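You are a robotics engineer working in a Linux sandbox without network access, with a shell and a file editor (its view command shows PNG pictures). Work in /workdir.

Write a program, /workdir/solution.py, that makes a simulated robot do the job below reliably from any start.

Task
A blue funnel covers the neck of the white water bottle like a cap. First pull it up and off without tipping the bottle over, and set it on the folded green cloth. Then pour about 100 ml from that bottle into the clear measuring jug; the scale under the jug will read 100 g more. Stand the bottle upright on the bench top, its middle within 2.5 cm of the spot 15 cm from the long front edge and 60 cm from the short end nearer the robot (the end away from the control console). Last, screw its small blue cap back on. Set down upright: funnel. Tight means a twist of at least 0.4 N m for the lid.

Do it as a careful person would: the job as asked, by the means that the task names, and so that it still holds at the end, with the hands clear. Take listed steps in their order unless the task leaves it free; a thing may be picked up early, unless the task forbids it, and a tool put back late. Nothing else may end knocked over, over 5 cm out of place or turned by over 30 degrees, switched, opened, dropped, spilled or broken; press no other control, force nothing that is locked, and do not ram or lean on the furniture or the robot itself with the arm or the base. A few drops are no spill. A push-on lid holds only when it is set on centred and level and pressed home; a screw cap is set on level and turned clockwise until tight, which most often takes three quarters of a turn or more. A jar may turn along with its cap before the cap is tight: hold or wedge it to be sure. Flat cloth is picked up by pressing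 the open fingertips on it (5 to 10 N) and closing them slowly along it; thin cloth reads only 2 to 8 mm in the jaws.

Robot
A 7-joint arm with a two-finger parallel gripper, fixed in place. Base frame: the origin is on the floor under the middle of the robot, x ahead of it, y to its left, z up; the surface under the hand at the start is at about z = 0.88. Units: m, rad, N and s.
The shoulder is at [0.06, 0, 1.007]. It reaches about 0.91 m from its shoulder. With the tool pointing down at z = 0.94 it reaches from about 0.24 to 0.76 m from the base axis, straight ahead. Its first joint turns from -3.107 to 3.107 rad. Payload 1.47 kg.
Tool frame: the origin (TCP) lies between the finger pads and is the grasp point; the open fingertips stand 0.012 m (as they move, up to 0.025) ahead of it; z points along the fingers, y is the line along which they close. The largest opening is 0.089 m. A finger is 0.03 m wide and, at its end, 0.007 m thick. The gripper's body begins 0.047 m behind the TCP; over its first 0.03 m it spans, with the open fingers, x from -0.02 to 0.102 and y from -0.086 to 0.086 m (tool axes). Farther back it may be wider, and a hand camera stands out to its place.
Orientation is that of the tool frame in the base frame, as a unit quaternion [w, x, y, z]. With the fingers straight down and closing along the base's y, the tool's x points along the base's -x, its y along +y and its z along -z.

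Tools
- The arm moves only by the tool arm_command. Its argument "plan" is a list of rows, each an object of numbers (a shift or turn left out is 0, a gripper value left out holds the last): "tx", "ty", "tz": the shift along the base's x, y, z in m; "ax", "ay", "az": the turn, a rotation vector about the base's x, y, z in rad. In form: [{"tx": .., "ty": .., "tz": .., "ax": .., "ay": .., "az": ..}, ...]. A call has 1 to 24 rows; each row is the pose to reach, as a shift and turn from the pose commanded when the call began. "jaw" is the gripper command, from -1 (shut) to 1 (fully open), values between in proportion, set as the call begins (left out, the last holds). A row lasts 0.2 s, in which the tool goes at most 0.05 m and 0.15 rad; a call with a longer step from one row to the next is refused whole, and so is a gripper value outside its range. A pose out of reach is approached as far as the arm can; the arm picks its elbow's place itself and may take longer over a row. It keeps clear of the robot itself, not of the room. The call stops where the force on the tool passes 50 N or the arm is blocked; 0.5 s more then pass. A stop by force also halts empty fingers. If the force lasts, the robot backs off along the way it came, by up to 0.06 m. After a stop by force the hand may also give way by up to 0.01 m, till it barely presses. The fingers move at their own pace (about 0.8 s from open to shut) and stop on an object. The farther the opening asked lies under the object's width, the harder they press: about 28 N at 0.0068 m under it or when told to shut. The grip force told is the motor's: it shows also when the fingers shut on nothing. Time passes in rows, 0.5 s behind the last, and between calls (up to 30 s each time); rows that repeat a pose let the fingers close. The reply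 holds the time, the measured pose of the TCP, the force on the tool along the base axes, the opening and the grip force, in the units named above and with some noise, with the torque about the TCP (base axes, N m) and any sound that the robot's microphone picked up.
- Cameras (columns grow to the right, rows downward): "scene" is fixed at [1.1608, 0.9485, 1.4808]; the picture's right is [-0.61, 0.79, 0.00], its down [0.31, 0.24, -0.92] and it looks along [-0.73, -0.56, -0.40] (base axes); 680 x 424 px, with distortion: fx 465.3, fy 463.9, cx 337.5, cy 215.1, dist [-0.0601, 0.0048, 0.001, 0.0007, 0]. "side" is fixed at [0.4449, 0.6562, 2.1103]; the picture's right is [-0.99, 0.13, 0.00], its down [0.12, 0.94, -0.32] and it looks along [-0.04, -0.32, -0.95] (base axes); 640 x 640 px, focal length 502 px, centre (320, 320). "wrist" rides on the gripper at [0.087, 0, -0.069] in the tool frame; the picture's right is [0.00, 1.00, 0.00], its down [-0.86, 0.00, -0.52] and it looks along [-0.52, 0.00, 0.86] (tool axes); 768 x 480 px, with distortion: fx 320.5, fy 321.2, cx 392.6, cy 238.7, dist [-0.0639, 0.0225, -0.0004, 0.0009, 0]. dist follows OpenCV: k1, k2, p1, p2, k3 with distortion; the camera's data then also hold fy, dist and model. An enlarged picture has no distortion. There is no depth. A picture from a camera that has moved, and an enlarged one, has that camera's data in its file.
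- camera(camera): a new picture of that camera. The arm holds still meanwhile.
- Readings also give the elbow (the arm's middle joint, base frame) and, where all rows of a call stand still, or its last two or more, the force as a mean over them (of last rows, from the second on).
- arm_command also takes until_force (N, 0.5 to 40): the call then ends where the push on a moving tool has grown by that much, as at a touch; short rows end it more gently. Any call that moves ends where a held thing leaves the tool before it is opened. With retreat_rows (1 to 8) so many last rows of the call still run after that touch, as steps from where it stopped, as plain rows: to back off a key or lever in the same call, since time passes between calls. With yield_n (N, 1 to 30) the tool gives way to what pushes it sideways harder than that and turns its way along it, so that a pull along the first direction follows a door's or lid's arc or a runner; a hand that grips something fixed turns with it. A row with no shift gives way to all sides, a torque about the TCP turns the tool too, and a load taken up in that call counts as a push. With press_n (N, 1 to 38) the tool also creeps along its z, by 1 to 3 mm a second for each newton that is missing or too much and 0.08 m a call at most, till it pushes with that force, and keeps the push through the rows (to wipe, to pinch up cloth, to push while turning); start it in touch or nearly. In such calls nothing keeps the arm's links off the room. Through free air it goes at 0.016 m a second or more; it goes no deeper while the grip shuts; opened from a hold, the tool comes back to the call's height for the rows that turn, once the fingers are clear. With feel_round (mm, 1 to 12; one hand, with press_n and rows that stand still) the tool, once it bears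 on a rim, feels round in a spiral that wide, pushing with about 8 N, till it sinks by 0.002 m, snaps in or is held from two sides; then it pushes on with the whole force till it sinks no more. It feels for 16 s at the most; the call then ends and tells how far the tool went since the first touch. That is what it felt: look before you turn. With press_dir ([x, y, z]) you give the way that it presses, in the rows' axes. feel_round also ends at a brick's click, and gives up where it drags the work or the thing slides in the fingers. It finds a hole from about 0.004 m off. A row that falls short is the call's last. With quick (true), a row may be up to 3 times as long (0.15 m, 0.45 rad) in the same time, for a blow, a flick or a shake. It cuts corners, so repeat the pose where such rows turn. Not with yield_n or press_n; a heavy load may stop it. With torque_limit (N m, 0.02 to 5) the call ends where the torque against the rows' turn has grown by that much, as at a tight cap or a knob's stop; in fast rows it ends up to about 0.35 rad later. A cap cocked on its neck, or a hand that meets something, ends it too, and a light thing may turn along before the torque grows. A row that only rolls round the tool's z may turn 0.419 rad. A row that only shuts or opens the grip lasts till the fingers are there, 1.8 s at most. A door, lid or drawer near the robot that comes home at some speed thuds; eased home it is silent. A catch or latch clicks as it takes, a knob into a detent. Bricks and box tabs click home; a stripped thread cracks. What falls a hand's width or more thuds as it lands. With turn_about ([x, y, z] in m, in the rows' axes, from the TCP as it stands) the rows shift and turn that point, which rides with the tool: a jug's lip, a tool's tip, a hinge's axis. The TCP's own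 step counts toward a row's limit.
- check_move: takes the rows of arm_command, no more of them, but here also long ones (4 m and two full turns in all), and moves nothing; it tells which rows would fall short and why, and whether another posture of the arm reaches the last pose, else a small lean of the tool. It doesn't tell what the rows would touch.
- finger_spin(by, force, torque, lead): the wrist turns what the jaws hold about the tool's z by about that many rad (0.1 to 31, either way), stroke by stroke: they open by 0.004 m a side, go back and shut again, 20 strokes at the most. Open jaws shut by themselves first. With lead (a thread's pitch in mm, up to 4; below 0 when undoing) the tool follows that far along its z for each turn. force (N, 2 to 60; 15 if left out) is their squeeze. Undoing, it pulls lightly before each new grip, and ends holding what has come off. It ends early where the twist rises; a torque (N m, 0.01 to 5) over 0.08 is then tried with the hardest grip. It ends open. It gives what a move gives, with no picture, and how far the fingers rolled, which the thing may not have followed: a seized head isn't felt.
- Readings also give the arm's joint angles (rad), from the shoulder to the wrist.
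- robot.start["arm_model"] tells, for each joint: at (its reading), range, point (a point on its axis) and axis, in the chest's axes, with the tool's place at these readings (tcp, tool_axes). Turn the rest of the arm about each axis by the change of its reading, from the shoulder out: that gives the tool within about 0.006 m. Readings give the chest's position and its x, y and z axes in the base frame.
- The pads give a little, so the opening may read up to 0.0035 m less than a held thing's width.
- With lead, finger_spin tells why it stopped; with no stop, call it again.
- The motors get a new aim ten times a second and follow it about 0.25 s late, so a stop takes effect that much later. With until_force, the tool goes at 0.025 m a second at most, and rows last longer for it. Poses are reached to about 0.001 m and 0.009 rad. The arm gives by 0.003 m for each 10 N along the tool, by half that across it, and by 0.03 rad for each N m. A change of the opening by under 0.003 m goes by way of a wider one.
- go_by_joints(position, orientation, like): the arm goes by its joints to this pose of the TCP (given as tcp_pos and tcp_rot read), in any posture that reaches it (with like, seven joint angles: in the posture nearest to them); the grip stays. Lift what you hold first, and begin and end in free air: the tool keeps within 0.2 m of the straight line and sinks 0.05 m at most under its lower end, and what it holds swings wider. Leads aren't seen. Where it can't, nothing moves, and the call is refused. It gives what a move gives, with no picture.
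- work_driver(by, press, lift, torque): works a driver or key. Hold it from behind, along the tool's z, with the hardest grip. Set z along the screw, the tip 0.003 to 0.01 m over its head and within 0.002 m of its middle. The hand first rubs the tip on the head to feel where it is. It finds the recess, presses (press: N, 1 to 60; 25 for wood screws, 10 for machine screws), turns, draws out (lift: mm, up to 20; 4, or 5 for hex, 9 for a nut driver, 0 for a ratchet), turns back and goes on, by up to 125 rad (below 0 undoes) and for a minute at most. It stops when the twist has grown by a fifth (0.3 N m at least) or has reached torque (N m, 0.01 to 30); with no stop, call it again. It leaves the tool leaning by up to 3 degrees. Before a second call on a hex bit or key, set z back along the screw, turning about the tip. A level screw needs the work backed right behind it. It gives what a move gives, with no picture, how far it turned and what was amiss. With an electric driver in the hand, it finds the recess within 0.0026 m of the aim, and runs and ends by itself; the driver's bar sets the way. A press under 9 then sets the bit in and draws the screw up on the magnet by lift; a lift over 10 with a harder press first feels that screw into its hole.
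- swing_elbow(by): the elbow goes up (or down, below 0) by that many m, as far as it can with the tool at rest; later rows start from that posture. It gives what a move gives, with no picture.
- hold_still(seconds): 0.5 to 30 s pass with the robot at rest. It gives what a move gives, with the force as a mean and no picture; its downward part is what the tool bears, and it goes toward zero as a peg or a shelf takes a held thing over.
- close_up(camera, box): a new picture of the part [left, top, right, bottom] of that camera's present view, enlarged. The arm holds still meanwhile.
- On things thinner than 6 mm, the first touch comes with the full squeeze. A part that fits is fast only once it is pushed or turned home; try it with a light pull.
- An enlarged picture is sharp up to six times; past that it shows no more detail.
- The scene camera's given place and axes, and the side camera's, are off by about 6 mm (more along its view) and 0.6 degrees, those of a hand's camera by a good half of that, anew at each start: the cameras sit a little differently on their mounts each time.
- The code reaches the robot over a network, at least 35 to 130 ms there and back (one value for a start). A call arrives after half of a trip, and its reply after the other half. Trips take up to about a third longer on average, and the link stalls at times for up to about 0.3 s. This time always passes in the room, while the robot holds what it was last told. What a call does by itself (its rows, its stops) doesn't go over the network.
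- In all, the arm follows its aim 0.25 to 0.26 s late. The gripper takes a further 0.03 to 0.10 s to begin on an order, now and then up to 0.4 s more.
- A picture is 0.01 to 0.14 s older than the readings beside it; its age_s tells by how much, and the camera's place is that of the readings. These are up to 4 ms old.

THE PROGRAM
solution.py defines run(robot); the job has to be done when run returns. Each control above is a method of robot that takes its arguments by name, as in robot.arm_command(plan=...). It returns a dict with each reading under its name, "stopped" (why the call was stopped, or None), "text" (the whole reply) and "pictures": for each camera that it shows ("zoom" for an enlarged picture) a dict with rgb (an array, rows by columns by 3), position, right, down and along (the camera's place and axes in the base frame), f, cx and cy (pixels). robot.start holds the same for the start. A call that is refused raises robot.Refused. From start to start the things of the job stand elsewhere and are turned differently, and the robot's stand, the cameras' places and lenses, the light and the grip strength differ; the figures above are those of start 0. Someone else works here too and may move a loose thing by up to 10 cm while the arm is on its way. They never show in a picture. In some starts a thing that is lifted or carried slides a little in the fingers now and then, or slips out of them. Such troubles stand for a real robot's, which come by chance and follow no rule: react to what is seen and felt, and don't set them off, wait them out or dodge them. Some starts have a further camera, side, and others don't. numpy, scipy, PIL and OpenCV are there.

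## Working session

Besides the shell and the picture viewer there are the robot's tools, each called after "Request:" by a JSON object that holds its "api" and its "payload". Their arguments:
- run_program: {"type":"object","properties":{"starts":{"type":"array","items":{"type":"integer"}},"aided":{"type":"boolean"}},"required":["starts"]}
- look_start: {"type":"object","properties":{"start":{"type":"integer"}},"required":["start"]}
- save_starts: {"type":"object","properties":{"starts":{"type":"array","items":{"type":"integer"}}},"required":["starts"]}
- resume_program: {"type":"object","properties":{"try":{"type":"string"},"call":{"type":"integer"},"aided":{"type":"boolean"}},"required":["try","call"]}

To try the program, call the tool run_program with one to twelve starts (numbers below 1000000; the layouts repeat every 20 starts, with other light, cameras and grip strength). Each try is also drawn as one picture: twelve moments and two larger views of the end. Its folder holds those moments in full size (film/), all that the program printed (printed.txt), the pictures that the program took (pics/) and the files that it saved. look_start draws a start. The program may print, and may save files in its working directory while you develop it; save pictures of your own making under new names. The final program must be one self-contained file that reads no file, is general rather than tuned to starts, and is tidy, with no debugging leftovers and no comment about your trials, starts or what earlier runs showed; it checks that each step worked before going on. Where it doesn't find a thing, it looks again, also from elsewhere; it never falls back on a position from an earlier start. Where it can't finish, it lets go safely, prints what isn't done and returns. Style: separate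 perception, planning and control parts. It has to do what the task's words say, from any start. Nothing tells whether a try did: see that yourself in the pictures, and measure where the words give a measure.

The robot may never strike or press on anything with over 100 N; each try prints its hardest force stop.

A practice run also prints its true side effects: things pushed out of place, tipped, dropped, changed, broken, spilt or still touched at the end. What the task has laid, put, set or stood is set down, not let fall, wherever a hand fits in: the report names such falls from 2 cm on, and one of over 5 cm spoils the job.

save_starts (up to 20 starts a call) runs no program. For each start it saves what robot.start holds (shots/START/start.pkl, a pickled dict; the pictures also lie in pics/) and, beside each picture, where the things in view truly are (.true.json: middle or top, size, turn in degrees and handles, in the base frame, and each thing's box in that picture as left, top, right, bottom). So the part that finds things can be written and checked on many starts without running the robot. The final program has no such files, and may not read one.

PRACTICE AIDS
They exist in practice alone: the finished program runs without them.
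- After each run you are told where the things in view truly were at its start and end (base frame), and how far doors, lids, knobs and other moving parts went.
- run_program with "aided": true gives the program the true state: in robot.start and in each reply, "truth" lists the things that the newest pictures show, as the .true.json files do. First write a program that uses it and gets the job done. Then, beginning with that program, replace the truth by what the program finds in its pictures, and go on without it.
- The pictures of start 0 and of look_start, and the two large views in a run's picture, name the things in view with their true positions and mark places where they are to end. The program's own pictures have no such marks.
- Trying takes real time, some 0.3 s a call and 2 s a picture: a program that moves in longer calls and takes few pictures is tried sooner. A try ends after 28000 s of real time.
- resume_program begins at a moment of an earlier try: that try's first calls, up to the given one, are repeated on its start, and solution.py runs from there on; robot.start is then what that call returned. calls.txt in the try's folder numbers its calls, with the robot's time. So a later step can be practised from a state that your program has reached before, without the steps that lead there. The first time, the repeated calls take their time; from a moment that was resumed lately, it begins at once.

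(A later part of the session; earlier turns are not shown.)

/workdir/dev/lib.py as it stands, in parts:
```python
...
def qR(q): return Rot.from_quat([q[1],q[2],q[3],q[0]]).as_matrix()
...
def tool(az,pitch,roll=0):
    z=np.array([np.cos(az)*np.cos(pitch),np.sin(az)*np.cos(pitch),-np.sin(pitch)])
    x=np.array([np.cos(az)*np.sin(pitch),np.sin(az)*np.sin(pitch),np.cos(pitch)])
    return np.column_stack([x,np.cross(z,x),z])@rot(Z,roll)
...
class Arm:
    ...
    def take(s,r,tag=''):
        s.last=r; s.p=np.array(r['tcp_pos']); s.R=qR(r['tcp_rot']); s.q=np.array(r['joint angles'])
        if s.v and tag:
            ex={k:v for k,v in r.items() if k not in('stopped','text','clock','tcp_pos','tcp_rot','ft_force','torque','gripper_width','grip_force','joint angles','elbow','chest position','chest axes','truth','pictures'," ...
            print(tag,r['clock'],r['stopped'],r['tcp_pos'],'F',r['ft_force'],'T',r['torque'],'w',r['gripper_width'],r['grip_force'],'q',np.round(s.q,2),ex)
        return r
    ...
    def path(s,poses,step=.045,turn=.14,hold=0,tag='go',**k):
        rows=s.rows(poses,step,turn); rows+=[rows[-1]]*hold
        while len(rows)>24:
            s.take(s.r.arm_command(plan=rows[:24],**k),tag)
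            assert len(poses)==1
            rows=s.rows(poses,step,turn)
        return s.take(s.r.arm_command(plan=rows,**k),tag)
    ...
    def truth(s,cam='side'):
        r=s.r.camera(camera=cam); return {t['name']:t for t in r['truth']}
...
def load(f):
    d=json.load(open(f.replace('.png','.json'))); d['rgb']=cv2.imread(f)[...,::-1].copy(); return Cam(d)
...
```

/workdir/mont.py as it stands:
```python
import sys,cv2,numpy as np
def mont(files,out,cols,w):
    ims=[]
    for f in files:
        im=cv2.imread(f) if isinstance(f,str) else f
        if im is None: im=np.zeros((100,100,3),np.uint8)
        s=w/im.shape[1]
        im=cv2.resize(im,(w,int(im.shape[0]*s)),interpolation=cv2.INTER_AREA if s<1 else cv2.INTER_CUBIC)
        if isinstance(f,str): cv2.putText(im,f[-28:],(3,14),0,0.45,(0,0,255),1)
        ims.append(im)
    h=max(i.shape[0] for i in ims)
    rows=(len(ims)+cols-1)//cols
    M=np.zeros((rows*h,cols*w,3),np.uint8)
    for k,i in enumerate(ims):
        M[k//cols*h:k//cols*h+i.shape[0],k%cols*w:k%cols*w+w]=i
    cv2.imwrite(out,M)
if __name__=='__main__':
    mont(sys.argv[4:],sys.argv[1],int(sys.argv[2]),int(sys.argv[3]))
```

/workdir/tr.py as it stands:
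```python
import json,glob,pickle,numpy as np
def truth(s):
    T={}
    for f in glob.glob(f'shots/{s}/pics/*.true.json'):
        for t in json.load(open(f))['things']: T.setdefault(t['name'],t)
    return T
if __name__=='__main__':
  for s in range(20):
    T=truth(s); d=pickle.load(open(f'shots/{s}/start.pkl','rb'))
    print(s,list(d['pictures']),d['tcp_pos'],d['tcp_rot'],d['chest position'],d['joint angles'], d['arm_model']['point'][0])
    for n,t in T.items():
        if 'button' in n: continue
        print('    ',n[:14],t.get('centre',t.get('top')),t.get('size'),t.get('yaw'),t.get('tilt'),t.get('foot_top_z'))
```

View /workdir/v/a.png

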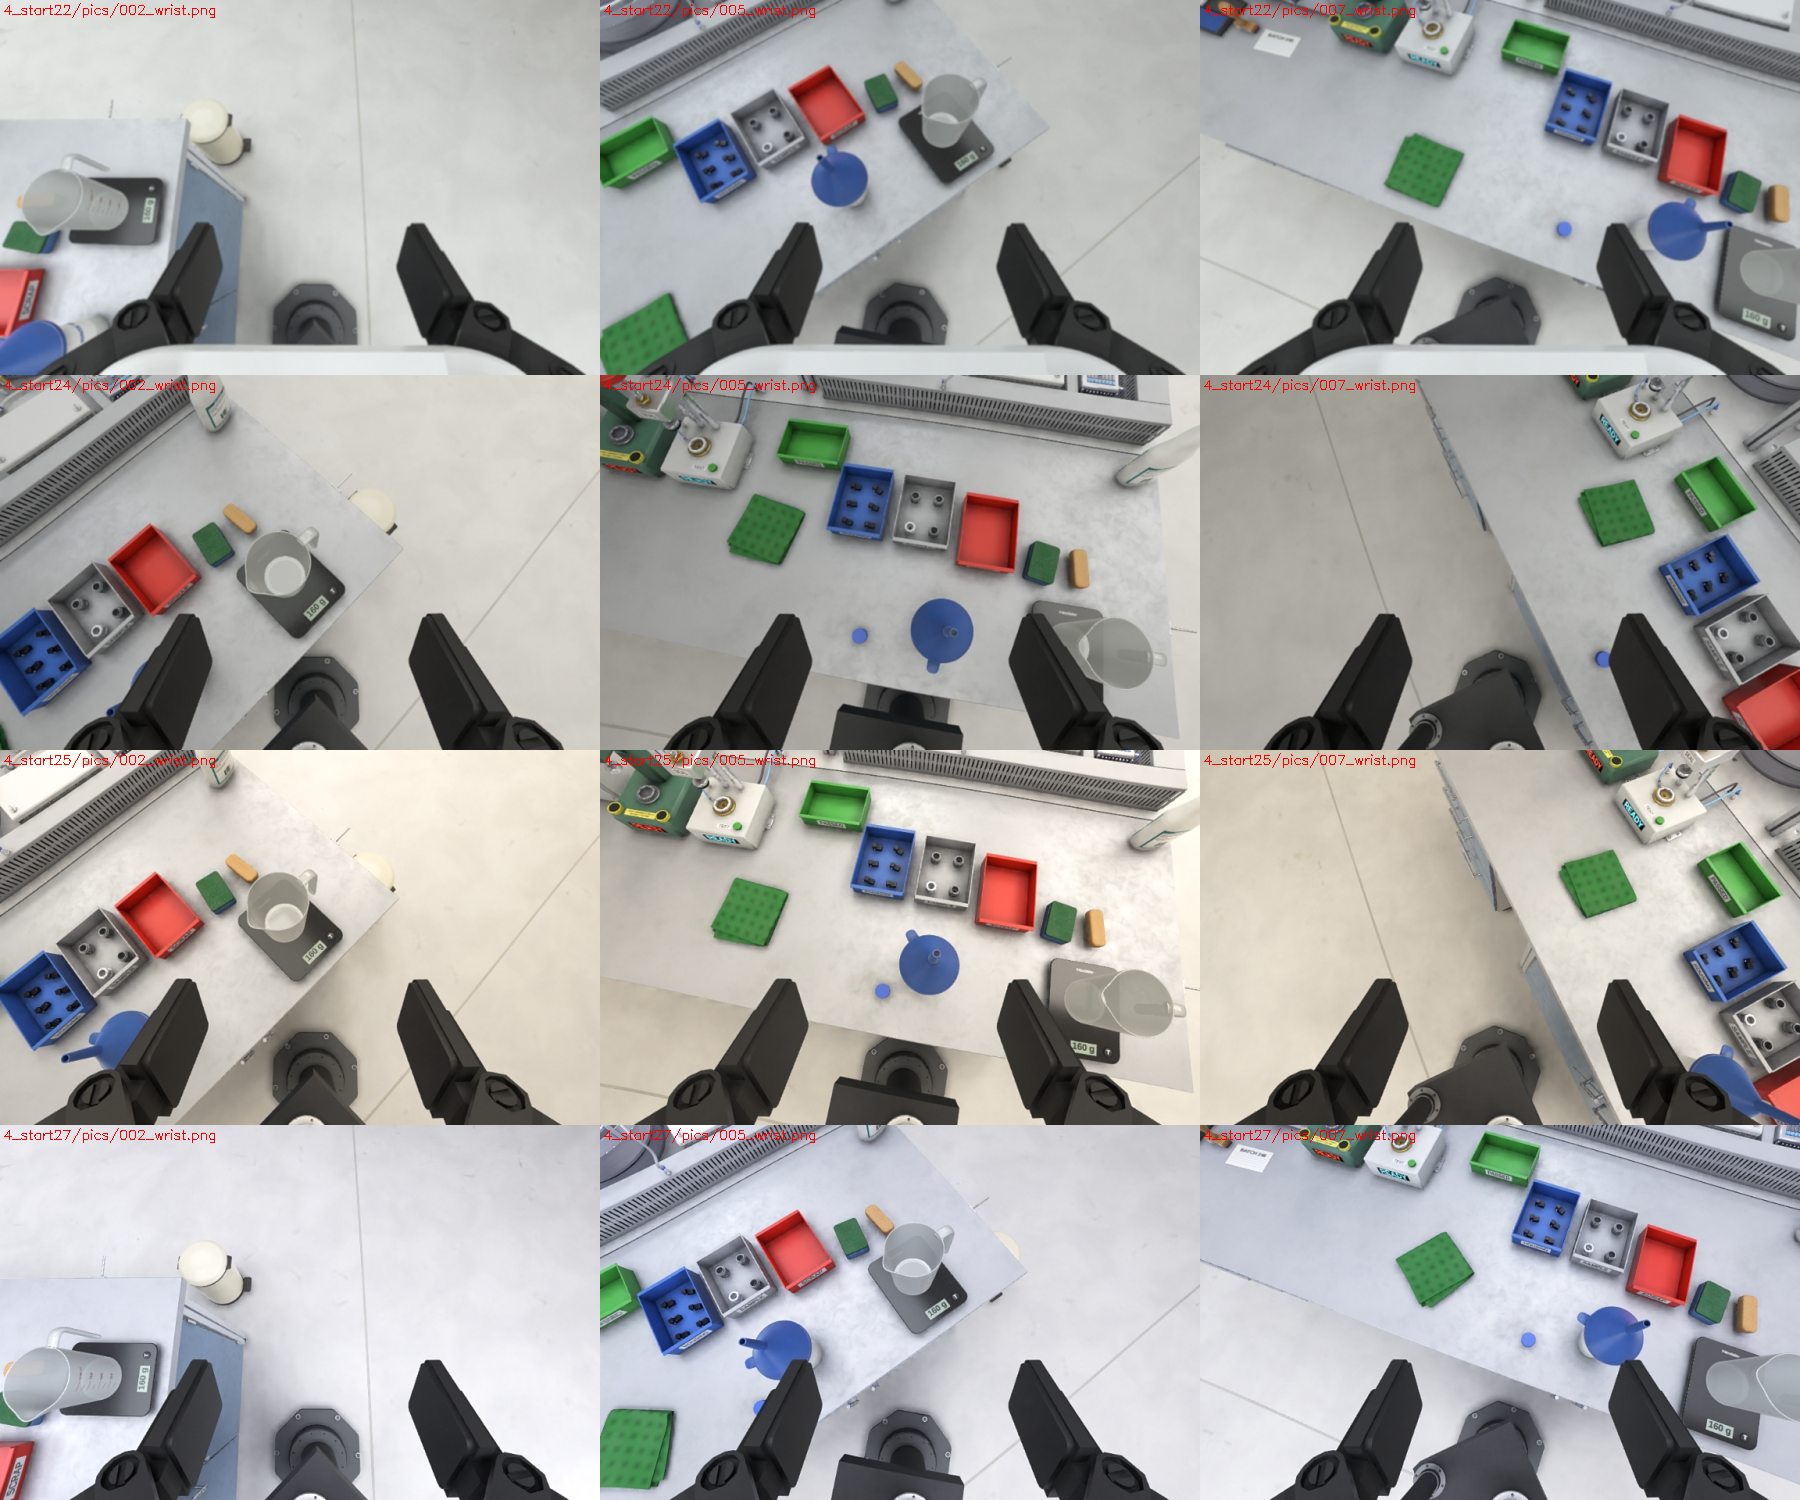

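```bash
cd /workdir; cat > dev/t10.py <<'E'
import sys; sys.path.insert(0,'/workdir/dev'); sys.path.insert(0,'/workdir')
from lib import *
for s in range(20):
    d=pickle.load(open(f'shots/{s}/start.pkl','rb')); w=d['pictures']['wrist']; R=qR(d['tcp_rot'])
    print(s,w['rgb'].shape,np.round(R.T@(np.array(w['position'])-d['tcp_pos']),3),np.round(R.T@w['along'],2),round(w['f']),round(w['cx']),round(w['cy']),w.get('dist'),np.round(d['tcp_pos'],2),np.round(R[:,0],1))
print({k:v for k,v in w.items() if k!='rgb'}); print(d['arm_model']['range'])
E
python3 dev/t10.py; cat runs/014_start22/pics/002_wrist.json; echo; cat runs/014_start22/calls.txt | cut -c1-250
```

```text
0 (480, 768, 3) [ 0.086 -0.002 -0.07 ] [-0.52  0.    0.86] 320 393 239 [-0.0639  0.0225 -0.0004  0.0009  0.    ] [0.39 0.04 1.25] [-1.  0.  0.]
1 (480, 768, 3) [ 0.088 -0.    -0.07 ] [-0.52 -0.    0.86] 320 393 239 [-0.0639  0.0225 -0.0004  0.0009  0.    ] [0.36 0.15 1.25] [-1.  0.  0.]
2 (480, 768, 3) [ 0.087 -0.001 -0.07 ] [-0.52  0.    0.86] 320 393 239 [-0.0639  0.0225 -0.0004  0.0009  0.    ] [0.3  0.25 1.25] [-1.  0.  0.]
3 (480, 768, 3) [ 0.087  0.001 -0.07 ] [-0.52 -0.    0.86] 320 393 239 [-0.0639  0.0225 -0.0004  0.0009  0.    ] [0.34 0.19 1.25] [-1.  0.  0.]
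4 (480, 768, 3) [ 0.087  0.001 -0.07 ] [-0.52 -0.    0.86] 320 393 239 [-0.0639  0.0225 -0.0004  0.0009  0.    ] [ 0.31 -0.08  1.25] [-1.  0.  0.]
5 (480, 768, 3) [ 0.088 -0.002 -0.07 ] [-0.52 -0.    0.86] 320 393 239 [-0.0639  0.0225 -0.0004  0.0009  0.    ] [0.31 0.23 1.3 ] [-1.  0.  0.]
6 (480, 768, 3) [ 0.086 -0.001 -0.069] [-0.52  0.    0.86] 320 393 239 [-0.0639  0.0225 -0.0004  0.0009  0.    ] [0.31 0.06 1.29] [-1.  0.  0.]
7 (480, 768, 3) [ 0.088  0.    -0.07 ] [-0.52  0.    0.86] 320 393 239 [-0.0639  0.0225 -0.0004  0.0009  0.    ] [0.27 0.23 1.25] [-1.  0.  0.]
8 (480, 768, 3) [ 0.088  0.002 -0.07 ] [-0.52  0.    0.86] 320 393 239 [-0.0639  0.0225 -0.0004  0.0009  0.    ] [0.32 0.01 1.25] [-1.  0.  0.]
9 (480, 768, 3) [ 0.087 -0.002 -0.07 ] [-0.52 -0.    0.86] 320 393 239 [-0.0639  0.0225 -0.0004  0.0009  0.    ] [ 0.32 -0.04  1.25] [-1.  0.  0.]
10 (480, 768, 3) [ 0.086  0.001 -0.069] [-0.52  0.    0.86] 320 393 239 [-0.0639  0.0225 -0.0004  0.0009  0.    ] [0.39 0.02 1.26] [-1.  0.  0.]
11 (480, 768, 3) [ 0.086  0.    -0.069] [-0.52  0.    0.86] 320 393 239 [-0.0639  0.0225 -0.0004  0.0009  0.    ] [0.32 0.01 1.31] [-1.  0.  0.]
12 (480, 768, 3) [ 0.088  0.001 -0.07 ] [-0.52 -0.    0.86] 320 393 239 [-0.0639  0.0225 -0.0004  0.0009  0.    ] [ 0.14 -0.29  1.31] [-1.  0.  0.]
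13 (480, 768, 3) [ 0.087  0.001 -0.07 ] [-0.52  0.    0.86] 320 393 239 [-0.0639  0.0225 -0.0004  0.0009  0.    ] [0.09 0.31 1.3 ] [-1.  0.  0.]
14 (480, 768, 3) [ 0.086  0.002 -0.07 ] [-0.52 -0.    0.86] 320 393 239 [-0.0639  0.0225 -0.0004  0.0009  0.    ] [0.22 0.23 1.29] [-1.  0.  0.]
15 (480, 768, 3) [ 0.085 -0.001 -0.07 ] [-0.52 -0.    0.86] 320 393 239 [-0.0639  0.0225 -0.0004  0.0009  0.    ] [ 0.32 -0.04  1.29] [-1.  0.  0.]
16 (480, 768, 3) [ 0.088 -0.001 -0.07 ] [-0.52 -0.    0.86] 320 393 239 [-0.0639  0.0225 -0.0004  0.0009  0.    ] [0.35 0.17 1.25] [-1.  0.  0.]
17 (480, 768, 3) [ 0.086 -0.002 -0.07 ] [-0.52 -0.    0.86] 320 393 239 [-0.0639  0.0225 -0.0004  0.0009  0.    ] [ 0.36 -0.04  1.25] [-1.  0.  0.]
18 (480, 768, 3) [ 0.087 -0.001 -0.069] [-0.52 -0.    0.85] 320 393 239 [-0.0639  0.0225 -0.0004  0.0009  0.    ] [ 0.32 -0.06  1.28] [-1.  0.  0.]
19 (480, 768, 3) [ 0.086  0.002 -0.07 ] [-0.52 -0.    0.86] 320 393 239 [-0.0639  0.0225 -0.0004  0.0009  0.    ] [0.28 0.16 1.3 ] [-1.  0.  0.]
{'position': array([0.1936, 0.1589, 1.3727]), 'right': array([0.0026, 1.    , 0.0002]), 'down': array([ 0.8558, -0.0023,  0.5174]), 'along': array([ 0.5174, -0.0011, -0.8558]), 'f': 320.5, 'cx': 392.6, 'cy': 238.7, 'fy': 321.2, 'dist': array([-0.0639,  0.0225, -0.0004,  0.0009,  0.    ]), 'model': 'radial', 'age_s': 0.029}
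[[-3.05433, 3.05433], [-2.02458, 2.05949], [-3.05433, 3.05433], [-0.05236, 3.15905], [-3.05433, 3.05433], [-1.65806, 3.10669], [-3.05433, 3.05433]]
{"position": [0.3214, -0.2643, 1.4908], "right": [-0.706, -0.7082, -0.0037], "down": [-0.6861, 0.6853, -0.2441], "along": [0.1754, -0.1697, -0.9697], "f": 320.5, "cx": 392.6, "cy": 238.7, "fy": 321.2, "dist": [-0.0639, 0.0225, -0.0004, 0.0009, 0], "model": "radial", "age_s": 0.037}
1 3.2 s go_by_joints
2 3.3 s camera
3 5.2 s go_by_joints
4 5.3 s camera
5 7.3 s go_by_joints
6 7.4 s camera
```

```bash
mkdir -p /workdir/src; cd /workdir; cat > src/a_head.py <<'E'
"""Uncap a bottle (funnel to the cloth), pour 100 g into the jug, stand the bottle on its spot, screw the cap on.

Parts: known sizes, geometry, perception (wrist camera only), planning, control, and the job's steps.
Units are m, rad, N and s in the base frame; masses are in g.
"""
import cv2
import numpy as np
from scipy.optimize import least_squares
from scipy.spatial.transform import Rotation

# ======================================================================================
# Known sizes
# ======================================================================================

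BENCH_Z = 0.88
SPOT_FROM_END, SPOT_FROM_FRONT = 0.60, 0.15
POUR_GRAMS = 100.0
TIGHT_TORQUE = 0.4

BOTTLE_RADIUS, BOTTLE_HEIGHT, NECK_RADIUS = 0.036, 0.188, 0.0138
RING_RADIUS, RING_HEIGHT = 0.0165, 0.171
FUNNEL_RADIUS, FUNNEL_HEIGHT, FUNNEL_SEAT = 0.0575, 0.125, 0.127
CAP_RADIUS, CAP_HEIGHT = 0.017, 0.016
CLOTH_SIDE, CLOTH_HEIGHT = 0.165, 0.02
SCALE_HEIGHT, DISPLAY_SIZE, DISPLAY_TO_PLATE = 0.018, (0.062, 0.026), 0.086
JUG_RADIUS, JUG_FOOT_RADIUS, JUG_HEIGHT = 0.059, 0.051, 0.145

# Round things as (height over their foot, radius).
FUNNEL_PROFILE = [(0.0, FUNNEL_RADIUS), (0.07, 0.008), (FUNNEL_HEIGHT, 0.006)]
CAP_PROFILE = [(0.0, CAP_RADIUS), (CAP_HEIGHT, CAP_RADIUS)]
RING_PROFILE = [(-0.001, RING_RADIUS), (0.001, RING_RADIUS)]


class Trouble(Exception):
    """A step cannot be finished."""


# ======================================================================================
# Geometry
# ======================================================================================

UP = np.array([0.0, 0.0, 1.0])
rad = np.radians
norm = np.linalg.norm


def heading(angle):
    return np.array([np.cos(angle), np.sin(angle), 0.0])


def bearing(vector):
    return float(np.arctan2(vector[1], vector[0]))


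def wrap(angle):
    return (angle + np.pi) % (2 * np.pi) - np.pi


def at_height(point, z):
    return np.array([point[0], point[1], z])


def apart(a, b):
    """Distance between two points as seen from above."""
    return float(np.hypot(a[0] - b[0], a[1] - b[1]))


def turn(vector):
    """Rotation matrix of a rotation vector."""
    return cv2.Rodrigues(np.asarray(vector, float))[0]


def turn_vector(matrix):
    return Rotation.from_matrix(matrix).as_rotvec()


def tool_axes(azimuth, pitch):
    """The tool pointing along an azimuth and pitched below the level, with its camera on top."""
    z = heading(azimuth) * np.cos(pitch) - UP * np.sin(pitch)
    x = heading(azimuth) * np.sin(pitch) + UP * np.cos(pitch)
    return np.column_stack([x, np.cross(z, x), z])


def pose_of(reply):
    w, x, y, z = reply["tcp_rot"]
    return np.array(reply["tcp_pos"], float), Rotation.from_quat([x, y, z, w]).as_matrix()


E
cat > src/b_pic.py <<'E'
# ======================================================================================
# Perception: pictures and the camera's mount
# ======================================================================================

class Picture:
    """A picture of the wrist camera with its geometry.

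    mount is the shared correction of the camera's given place: a shift and a turn in the tool's axes.
    """

    def __init__(self, reply, name, mount, balance=None):
        data = reply["pictures"][name]
        self.tcp, self.tool = pose_of(reply)
        self.opening = reply["gripper_width"]
        self.mount = mount
        self.given_place = np.array(data["position"], float)
        u, _, v = np.linalg.svd(np.array([data["right"], data["down"], data["along"]], float))
        self.given_axes = (u @ v).T
        self.focal = np.array([data["f"], data.get("fy", data["f"])], float)
        self.middle = np.array([data["cx"], data["cy"]], float)
        self.distortion = np.array(data.get("dist", np.zeros(5)), float)
        self.size = np.array(data["rgb"].shape[1::-1])
        self.free = self._beside_hand()
        rgb = data["rgb"].astype(np.float32)
        self.balance = self._grey_balance(rgb) if balance is None else balance
        self.rgb = rgb * self.balance
        self.grey = self.rgb.mean(2)

    @property
    def place(self):
        return self.given_place + self.tool @ self.mount[:3]

    @property
    def axes(self):
        return turn(self.tool @ self.mount[3:]) @ self.given_axes

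    def project(self, points):
        """Pixels of points; far outside the picture for those that are not in front of the lens."""
        local = (np.asarray(points, float) - self.place) @ self.axes
        depth = np.maximum(local[..., 2], 1e-6)
        x, y = np.clip(local[..., 0] / depth, -3, 3), np.clip(local[..., 1] / depth, -3, 3)
        k1, k2, p1, p2, k3 = self.distortion
        r2 = x * x + y * y
        radial = 1 + r2 * (k1 + r2 * (k2 + r2 * k3))
        bent = np.stack([x * radial + 2 * p1 * x * y + p2 * (r2 + 2 * x * x),
                         y * radial + 2 * p2 * x * y + p1 * (r2 + 2 * y * y)], -1)
        return bent * self.focal + self.middle

    def rays(self, pixels):
        matrix = np.array([[self.focal[0], 0, self.middle[0]], [0, self.focal[1], self.middle[1]], [0, 0, 1]])
        flat = cv2.undistortPoints(np.array(pixels, float).reshape(-1, 1, 2), matrix, self.distortion)[:, 0]
        rays = np.c_[flat, np.ones(len(flat))] @ self.axes.T
        return rays / norm(rays, axis=1)[:, None]

    def on_level(self, pixels, z):
        rays = self.rays(pixels)
        return self.place + rays * ((z - self.place[2]) / np.minimum(rays[:, 2], -1e-3))[:, None]

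    def sample(self, image, points):
        """The values of an image of this picture at a grid of points (rows by columns by 3)."""
        pixels = self.project(points).astype(np.float32)
        return cv2.remap(image.astype(np.float32), pixels[..., 0], pixels[..., 1], cv2.INTER_LINEAR)

    def sees(self, points):
        return self.sample(self.free, points) > 0.99

    def blueness(self):
        r, g, b = cv2.split(cv2.GaussianBlur(self.rgb, (0, 0), 0.7))
        return (b - (r + g) / 2) / (b + 25) * (b > g)

    def greenness(self):
        r, g, b = cv2.split(cv2.GaussianBlur(self.rgb, (0, 0), 0.7))
        return (g - np.maximum(r, b)) / (g + 25)

    def _beside_hand(self):
        """Mask of the pixels that the gripper does not cover."""
        half = self.opening / 2
        boxes = [((-0.03, 0.034), (-0.06, 0.06), (-0.056, -0.047))]
        for side in (-1, 1):
            boxes += [((-0.016, 0.016), side * np.array([half - 0.002, half + 0.011]), (0.0, 0.027 - 0.28 * half)),
                      ((-0.018, 0.019), side * np.array([half - 0.002, half + 0.019]), (-0.045, 0.008 - 0.28 * half)),
                      ((-0.018, 0.019), side * np.array([half - 0.002, 0.075]), (-0.055, -0.025 - 0.28 * half))]
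        free = np.ones(self.size[::-1], np.uint8)
        for box in boxes:
            corners = np.stack(np.meshgrid(*box), -1).reshape(-1, 3)
            pixels = self.project(self.tcp + corners @ self.tool.T)
            cv2.fillConvexPoly(free, cv2.convexHull(np.round(pixels).astype(np.int32)), 0)
        return cv2.erode(free, np.ones((9, 9), np.uint8), borderValue=0)

    def _grey_balance(self, rgb):
        """Gains that make the pale, colourless surfaces come out at the same neutral grey in any light."""
        pixels = rgb[self.free > 0][::7]
        brightness = pixels.mean(1)
        pale = (np.ptp(pixels, axis=1) < 0.25 * brightness) & (brightness >= np.median(brightness))
        return (190 / np.median(pixels[pale] if pale.sum() > 50 else pixels, axis=0)).astype(np.float32)


def matched_features(pictures):
    """Pairs of pictures with the pixels at which both show the same points."""
    sift = cv2.SIFT_create(1500, contrastThreshold=0.02)
    found = [sift.detectAndCompute(np.clip(p.grey, 0, 255).astype(np.uint8), p.free) for p in pictures]
    pairs = []
    for i, (keys_a, marks_a) in enumerate(found):
        for j, (keys_b, marks_b) in enumerate(found[:i]):
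            if min(len(keys_a), len(keys_b)) < 10 or norm(pictures[i].place - pictures[j].place) < 0.05:
                continue
            matches = [m for m, n in cv2.BFMatcher().knnMatch(marks_a, marks_b, k=2) if m.distance < 0.75 * n.distance]
            if matches:
                pairs.append((pictures[i], np.array([keys_a[m.queryIdx].pt for m in matches]) - 0.25,
                              pictures[j], np.array([keys_b[m.trainIdx].pt for m in matches]) - 0.25))
    return pairs


def ray_misses(a, pixels_a, b, pixels_b):
    """By how many pixels the rays of matched points pass each other."""
    rays_a, rays_b, base = a.rays(pixels_a), b.rays(pixels_b), b.place - a.place
    spread = np.hypot(norm(np.cross(base, rays_a), axis=1), norm(np.cross(base, rays_b), axis=1))
    return np.cross(rays_a, rays_b) @ base / spread * a.focal[0]


def calibrate_mount(pictures):
    """Corrects the pictures' shared camera mount so that their rays to the same points meet."""
    mount = pictures[0].mount
    usual_error = np.repeat([0.003, 0.005], 3)
    pairs = matched_features(pictures)

    def misses(guess):
        mount[:] = guess * usual_error
        return np.concatenate([ray_misses(*pair) / 0.3 for pair in pairs] + [guess])

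    for gate in (6.0, 1.5):
        keep = [np.abs(ray_misses(*pair)) < gate for pair in pairs]
        pairs = [(a, pa[k], b, pb[k]) for (a, pa, b, pb), k in zip(pairs, keep) if k.sum() >= 5]
        if pairs:
            misses(least_squares(misses, mount / usual_error, loss="soft_l1", diff_step=1e-3).x)
    return pairs


E
cat > dev/off.py <<'E'
"""offline helpers: load recorded pictures as solution Pictures"""
import sys,glob,json,pickle,cv2,numpy as np,types,time
sys.path.insert(0,'/workdir')
np.set_printoptions(precision=4,suppress=True,linewidth=200)
from tr import truth
from mont import mont
S=types.ModuleType('S'); exec(compile(''.join(open(f).read() for f in sorted(glob.glob('/workdir/src/*.py'))),'sol','exec'),S.__dict__)
from scipy.spatial.transform import Rotation as Rot
def reply(f,p,R,w=.0889):
    d=json.load(open(f.replace('.png','.json'))); d['rgb']=cv2.imread(f)[...,::-1].copy(); q=Rot.from_matrix(R).as_quat()
    return dict(tcp_pos=p,tcp_rot=[q[3],*q[:3]],gripper_width=w,pictures={'wrist':d})
CM=np.array([[0,1,0],[-.8558,0,-.5174],[-.5174,0,.8558]]).T
def loadpic(f,mount,w=.0889,balance=None):
    d=json.load(open(f.replace('.png','.json'))); A=np.array([d['right'],d['down'],d['along']]).T
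    u,_,v=np.linalg.svd(A@CM.T); R=u@v; p=np.array(d['position'])-R@[.087,0,-.0695]
    return S.Picture(reply(f,p,R,w),'wrist',mount,balance)
ST=[22,24,25,27,28,31,32,34,37,39]
def survey(s):
    m=np.zeros(6); return [loadpic(f,m) for f in sorted(glob.glob(f'/workdir/runs/014_start{s}/pics/*_wrist.png'))]
def bgr(p): return np.clip(p.rgb[...,::-1],0,255).astype(np.uint8).copy()
E
cat > dev/t11.py <<'E'
from off import *
ims=[]
for s in ST:
    P=survey(s); t=time.time(); pairs=S.calibrate_mount(P)
    r=np.concatenate([S.ray_misses(*p) for p in pairs]); m=P[0].mount.copy(); P[0].mount[:]=0; r0=np.concatenate([S.ray_misses(*p) for p in pairs])
    print(s,[len(p[1]) for p in pairs],m*1000,r0.std().round(2),r.std().round(2),round(time.time()-t,1))
    if s in(22,24):
        im=bgr(P[1]); im[P[1].free==0,2]=150; ims.append(im)
mont(ims,'/workdir/v/a.png',2,600)
E
cd /workdir; python3 dev/t11.py
```

```text
22 [6, 9, 15, 8, 32] [-1.0517  1.4951 -0.747  -0.5027  6.4915 -0.6077] 0.6 0.52 4.5
24 [12, 27, 14, 20, 29] [-4.0523 -1.8853 -0.6414 -0.7565 -2.8556  1.9634] 1.79 0.54 3.0
25 [27, 13, 22, 26] [-3.9664  2.7852  0.1969  3.3621 -2.6326 -1.8683] 1.14 0.49 3.2
27 [11, 32, 28] [-0.5426 -3.535  -1.2659  6.1074 -0.2558  0.0685] 1.21 0.6 0.8
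28 [15, 32, 7, 19, 20] [ 2.2026  0.2417  0.4031 -1.0221  5.5104  0.8237] 1.45 0.49 2.0
31 [10, 6, 30, 22] [-1.1993  0.294  -2.7838 -6.7076 -0.4087  1.9344] 0.98 0.54 1.6
32 [17, 5, 27, 8, 15] [ 1.7177 -3.625   0.2846  4.9279 -1.3495 -5.9011] 1.08 0.5 1.1
34 [18, 22, 20] [-0.9534 -3.1595 -0.0012 -4.8083  2.9428 -1.1945] 0.74 0.43 2.4
37 [9, 21, 17] [ 1.5397 -1.9253  1.5637 -3.4603 -6.3515  1.4261] 0.99 0.62 0.8
39 [20, 6, 31, 19] [-4.4128  0.6545 -1.1932 -0.6142 -3.2784  5.5607] 1.62 0.5 1.0
```

View /workdir/v/a.png

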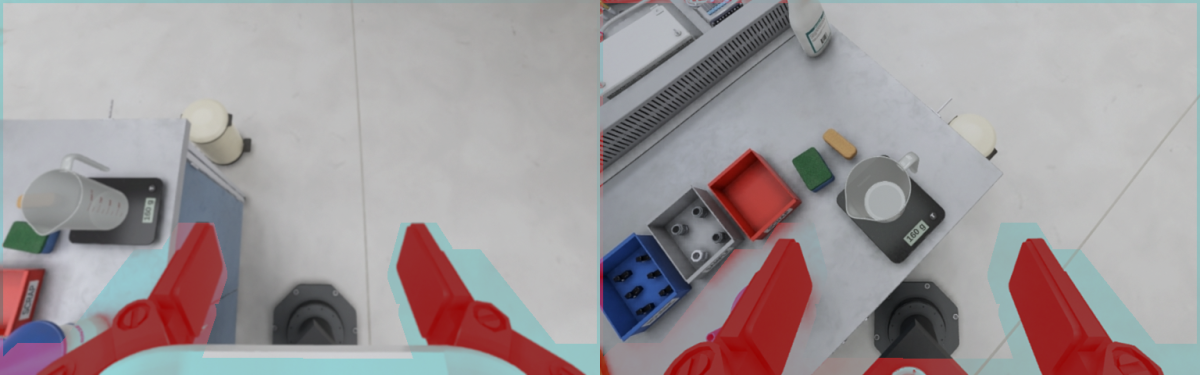

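```bash
cd /workdir; cat > dev/t12.py <<'E'
from off import *
ims=[]
for s in (24,27,34):
    P=survey(s); S.calibrate_mount(P)
    T=truth(s%20)['bench top']; a=np.radians(T['yaw']+90); v=S.heading(a); u=S.heading(a+np.pi/2); O=np.array(T['top'])-.96*u-.22*v
    U,V=np.meshgrid(np.arange(1.4,-.2,-.002),np.arange(.5,-.2,-.002)); G=O+U[...,None]*u+V[...,None]*v
    for p in P:
        g=p.sample(p.grey,G); g=np.log(g+10); g=(g-cv2.GaussianBlur(g,(0,0),8))*1200+128
        g=np.clip(g,0,255).astype(np.uint8); g[~p.sees(G)]=0
        ims.append(cv2.cvtColor(g,cv2.COLOR_GRAY2BGR))
mont(ims,'/workdir/v/a.png',2,800)
E
python3 dev/t12.py
```

```text
(no output)
```

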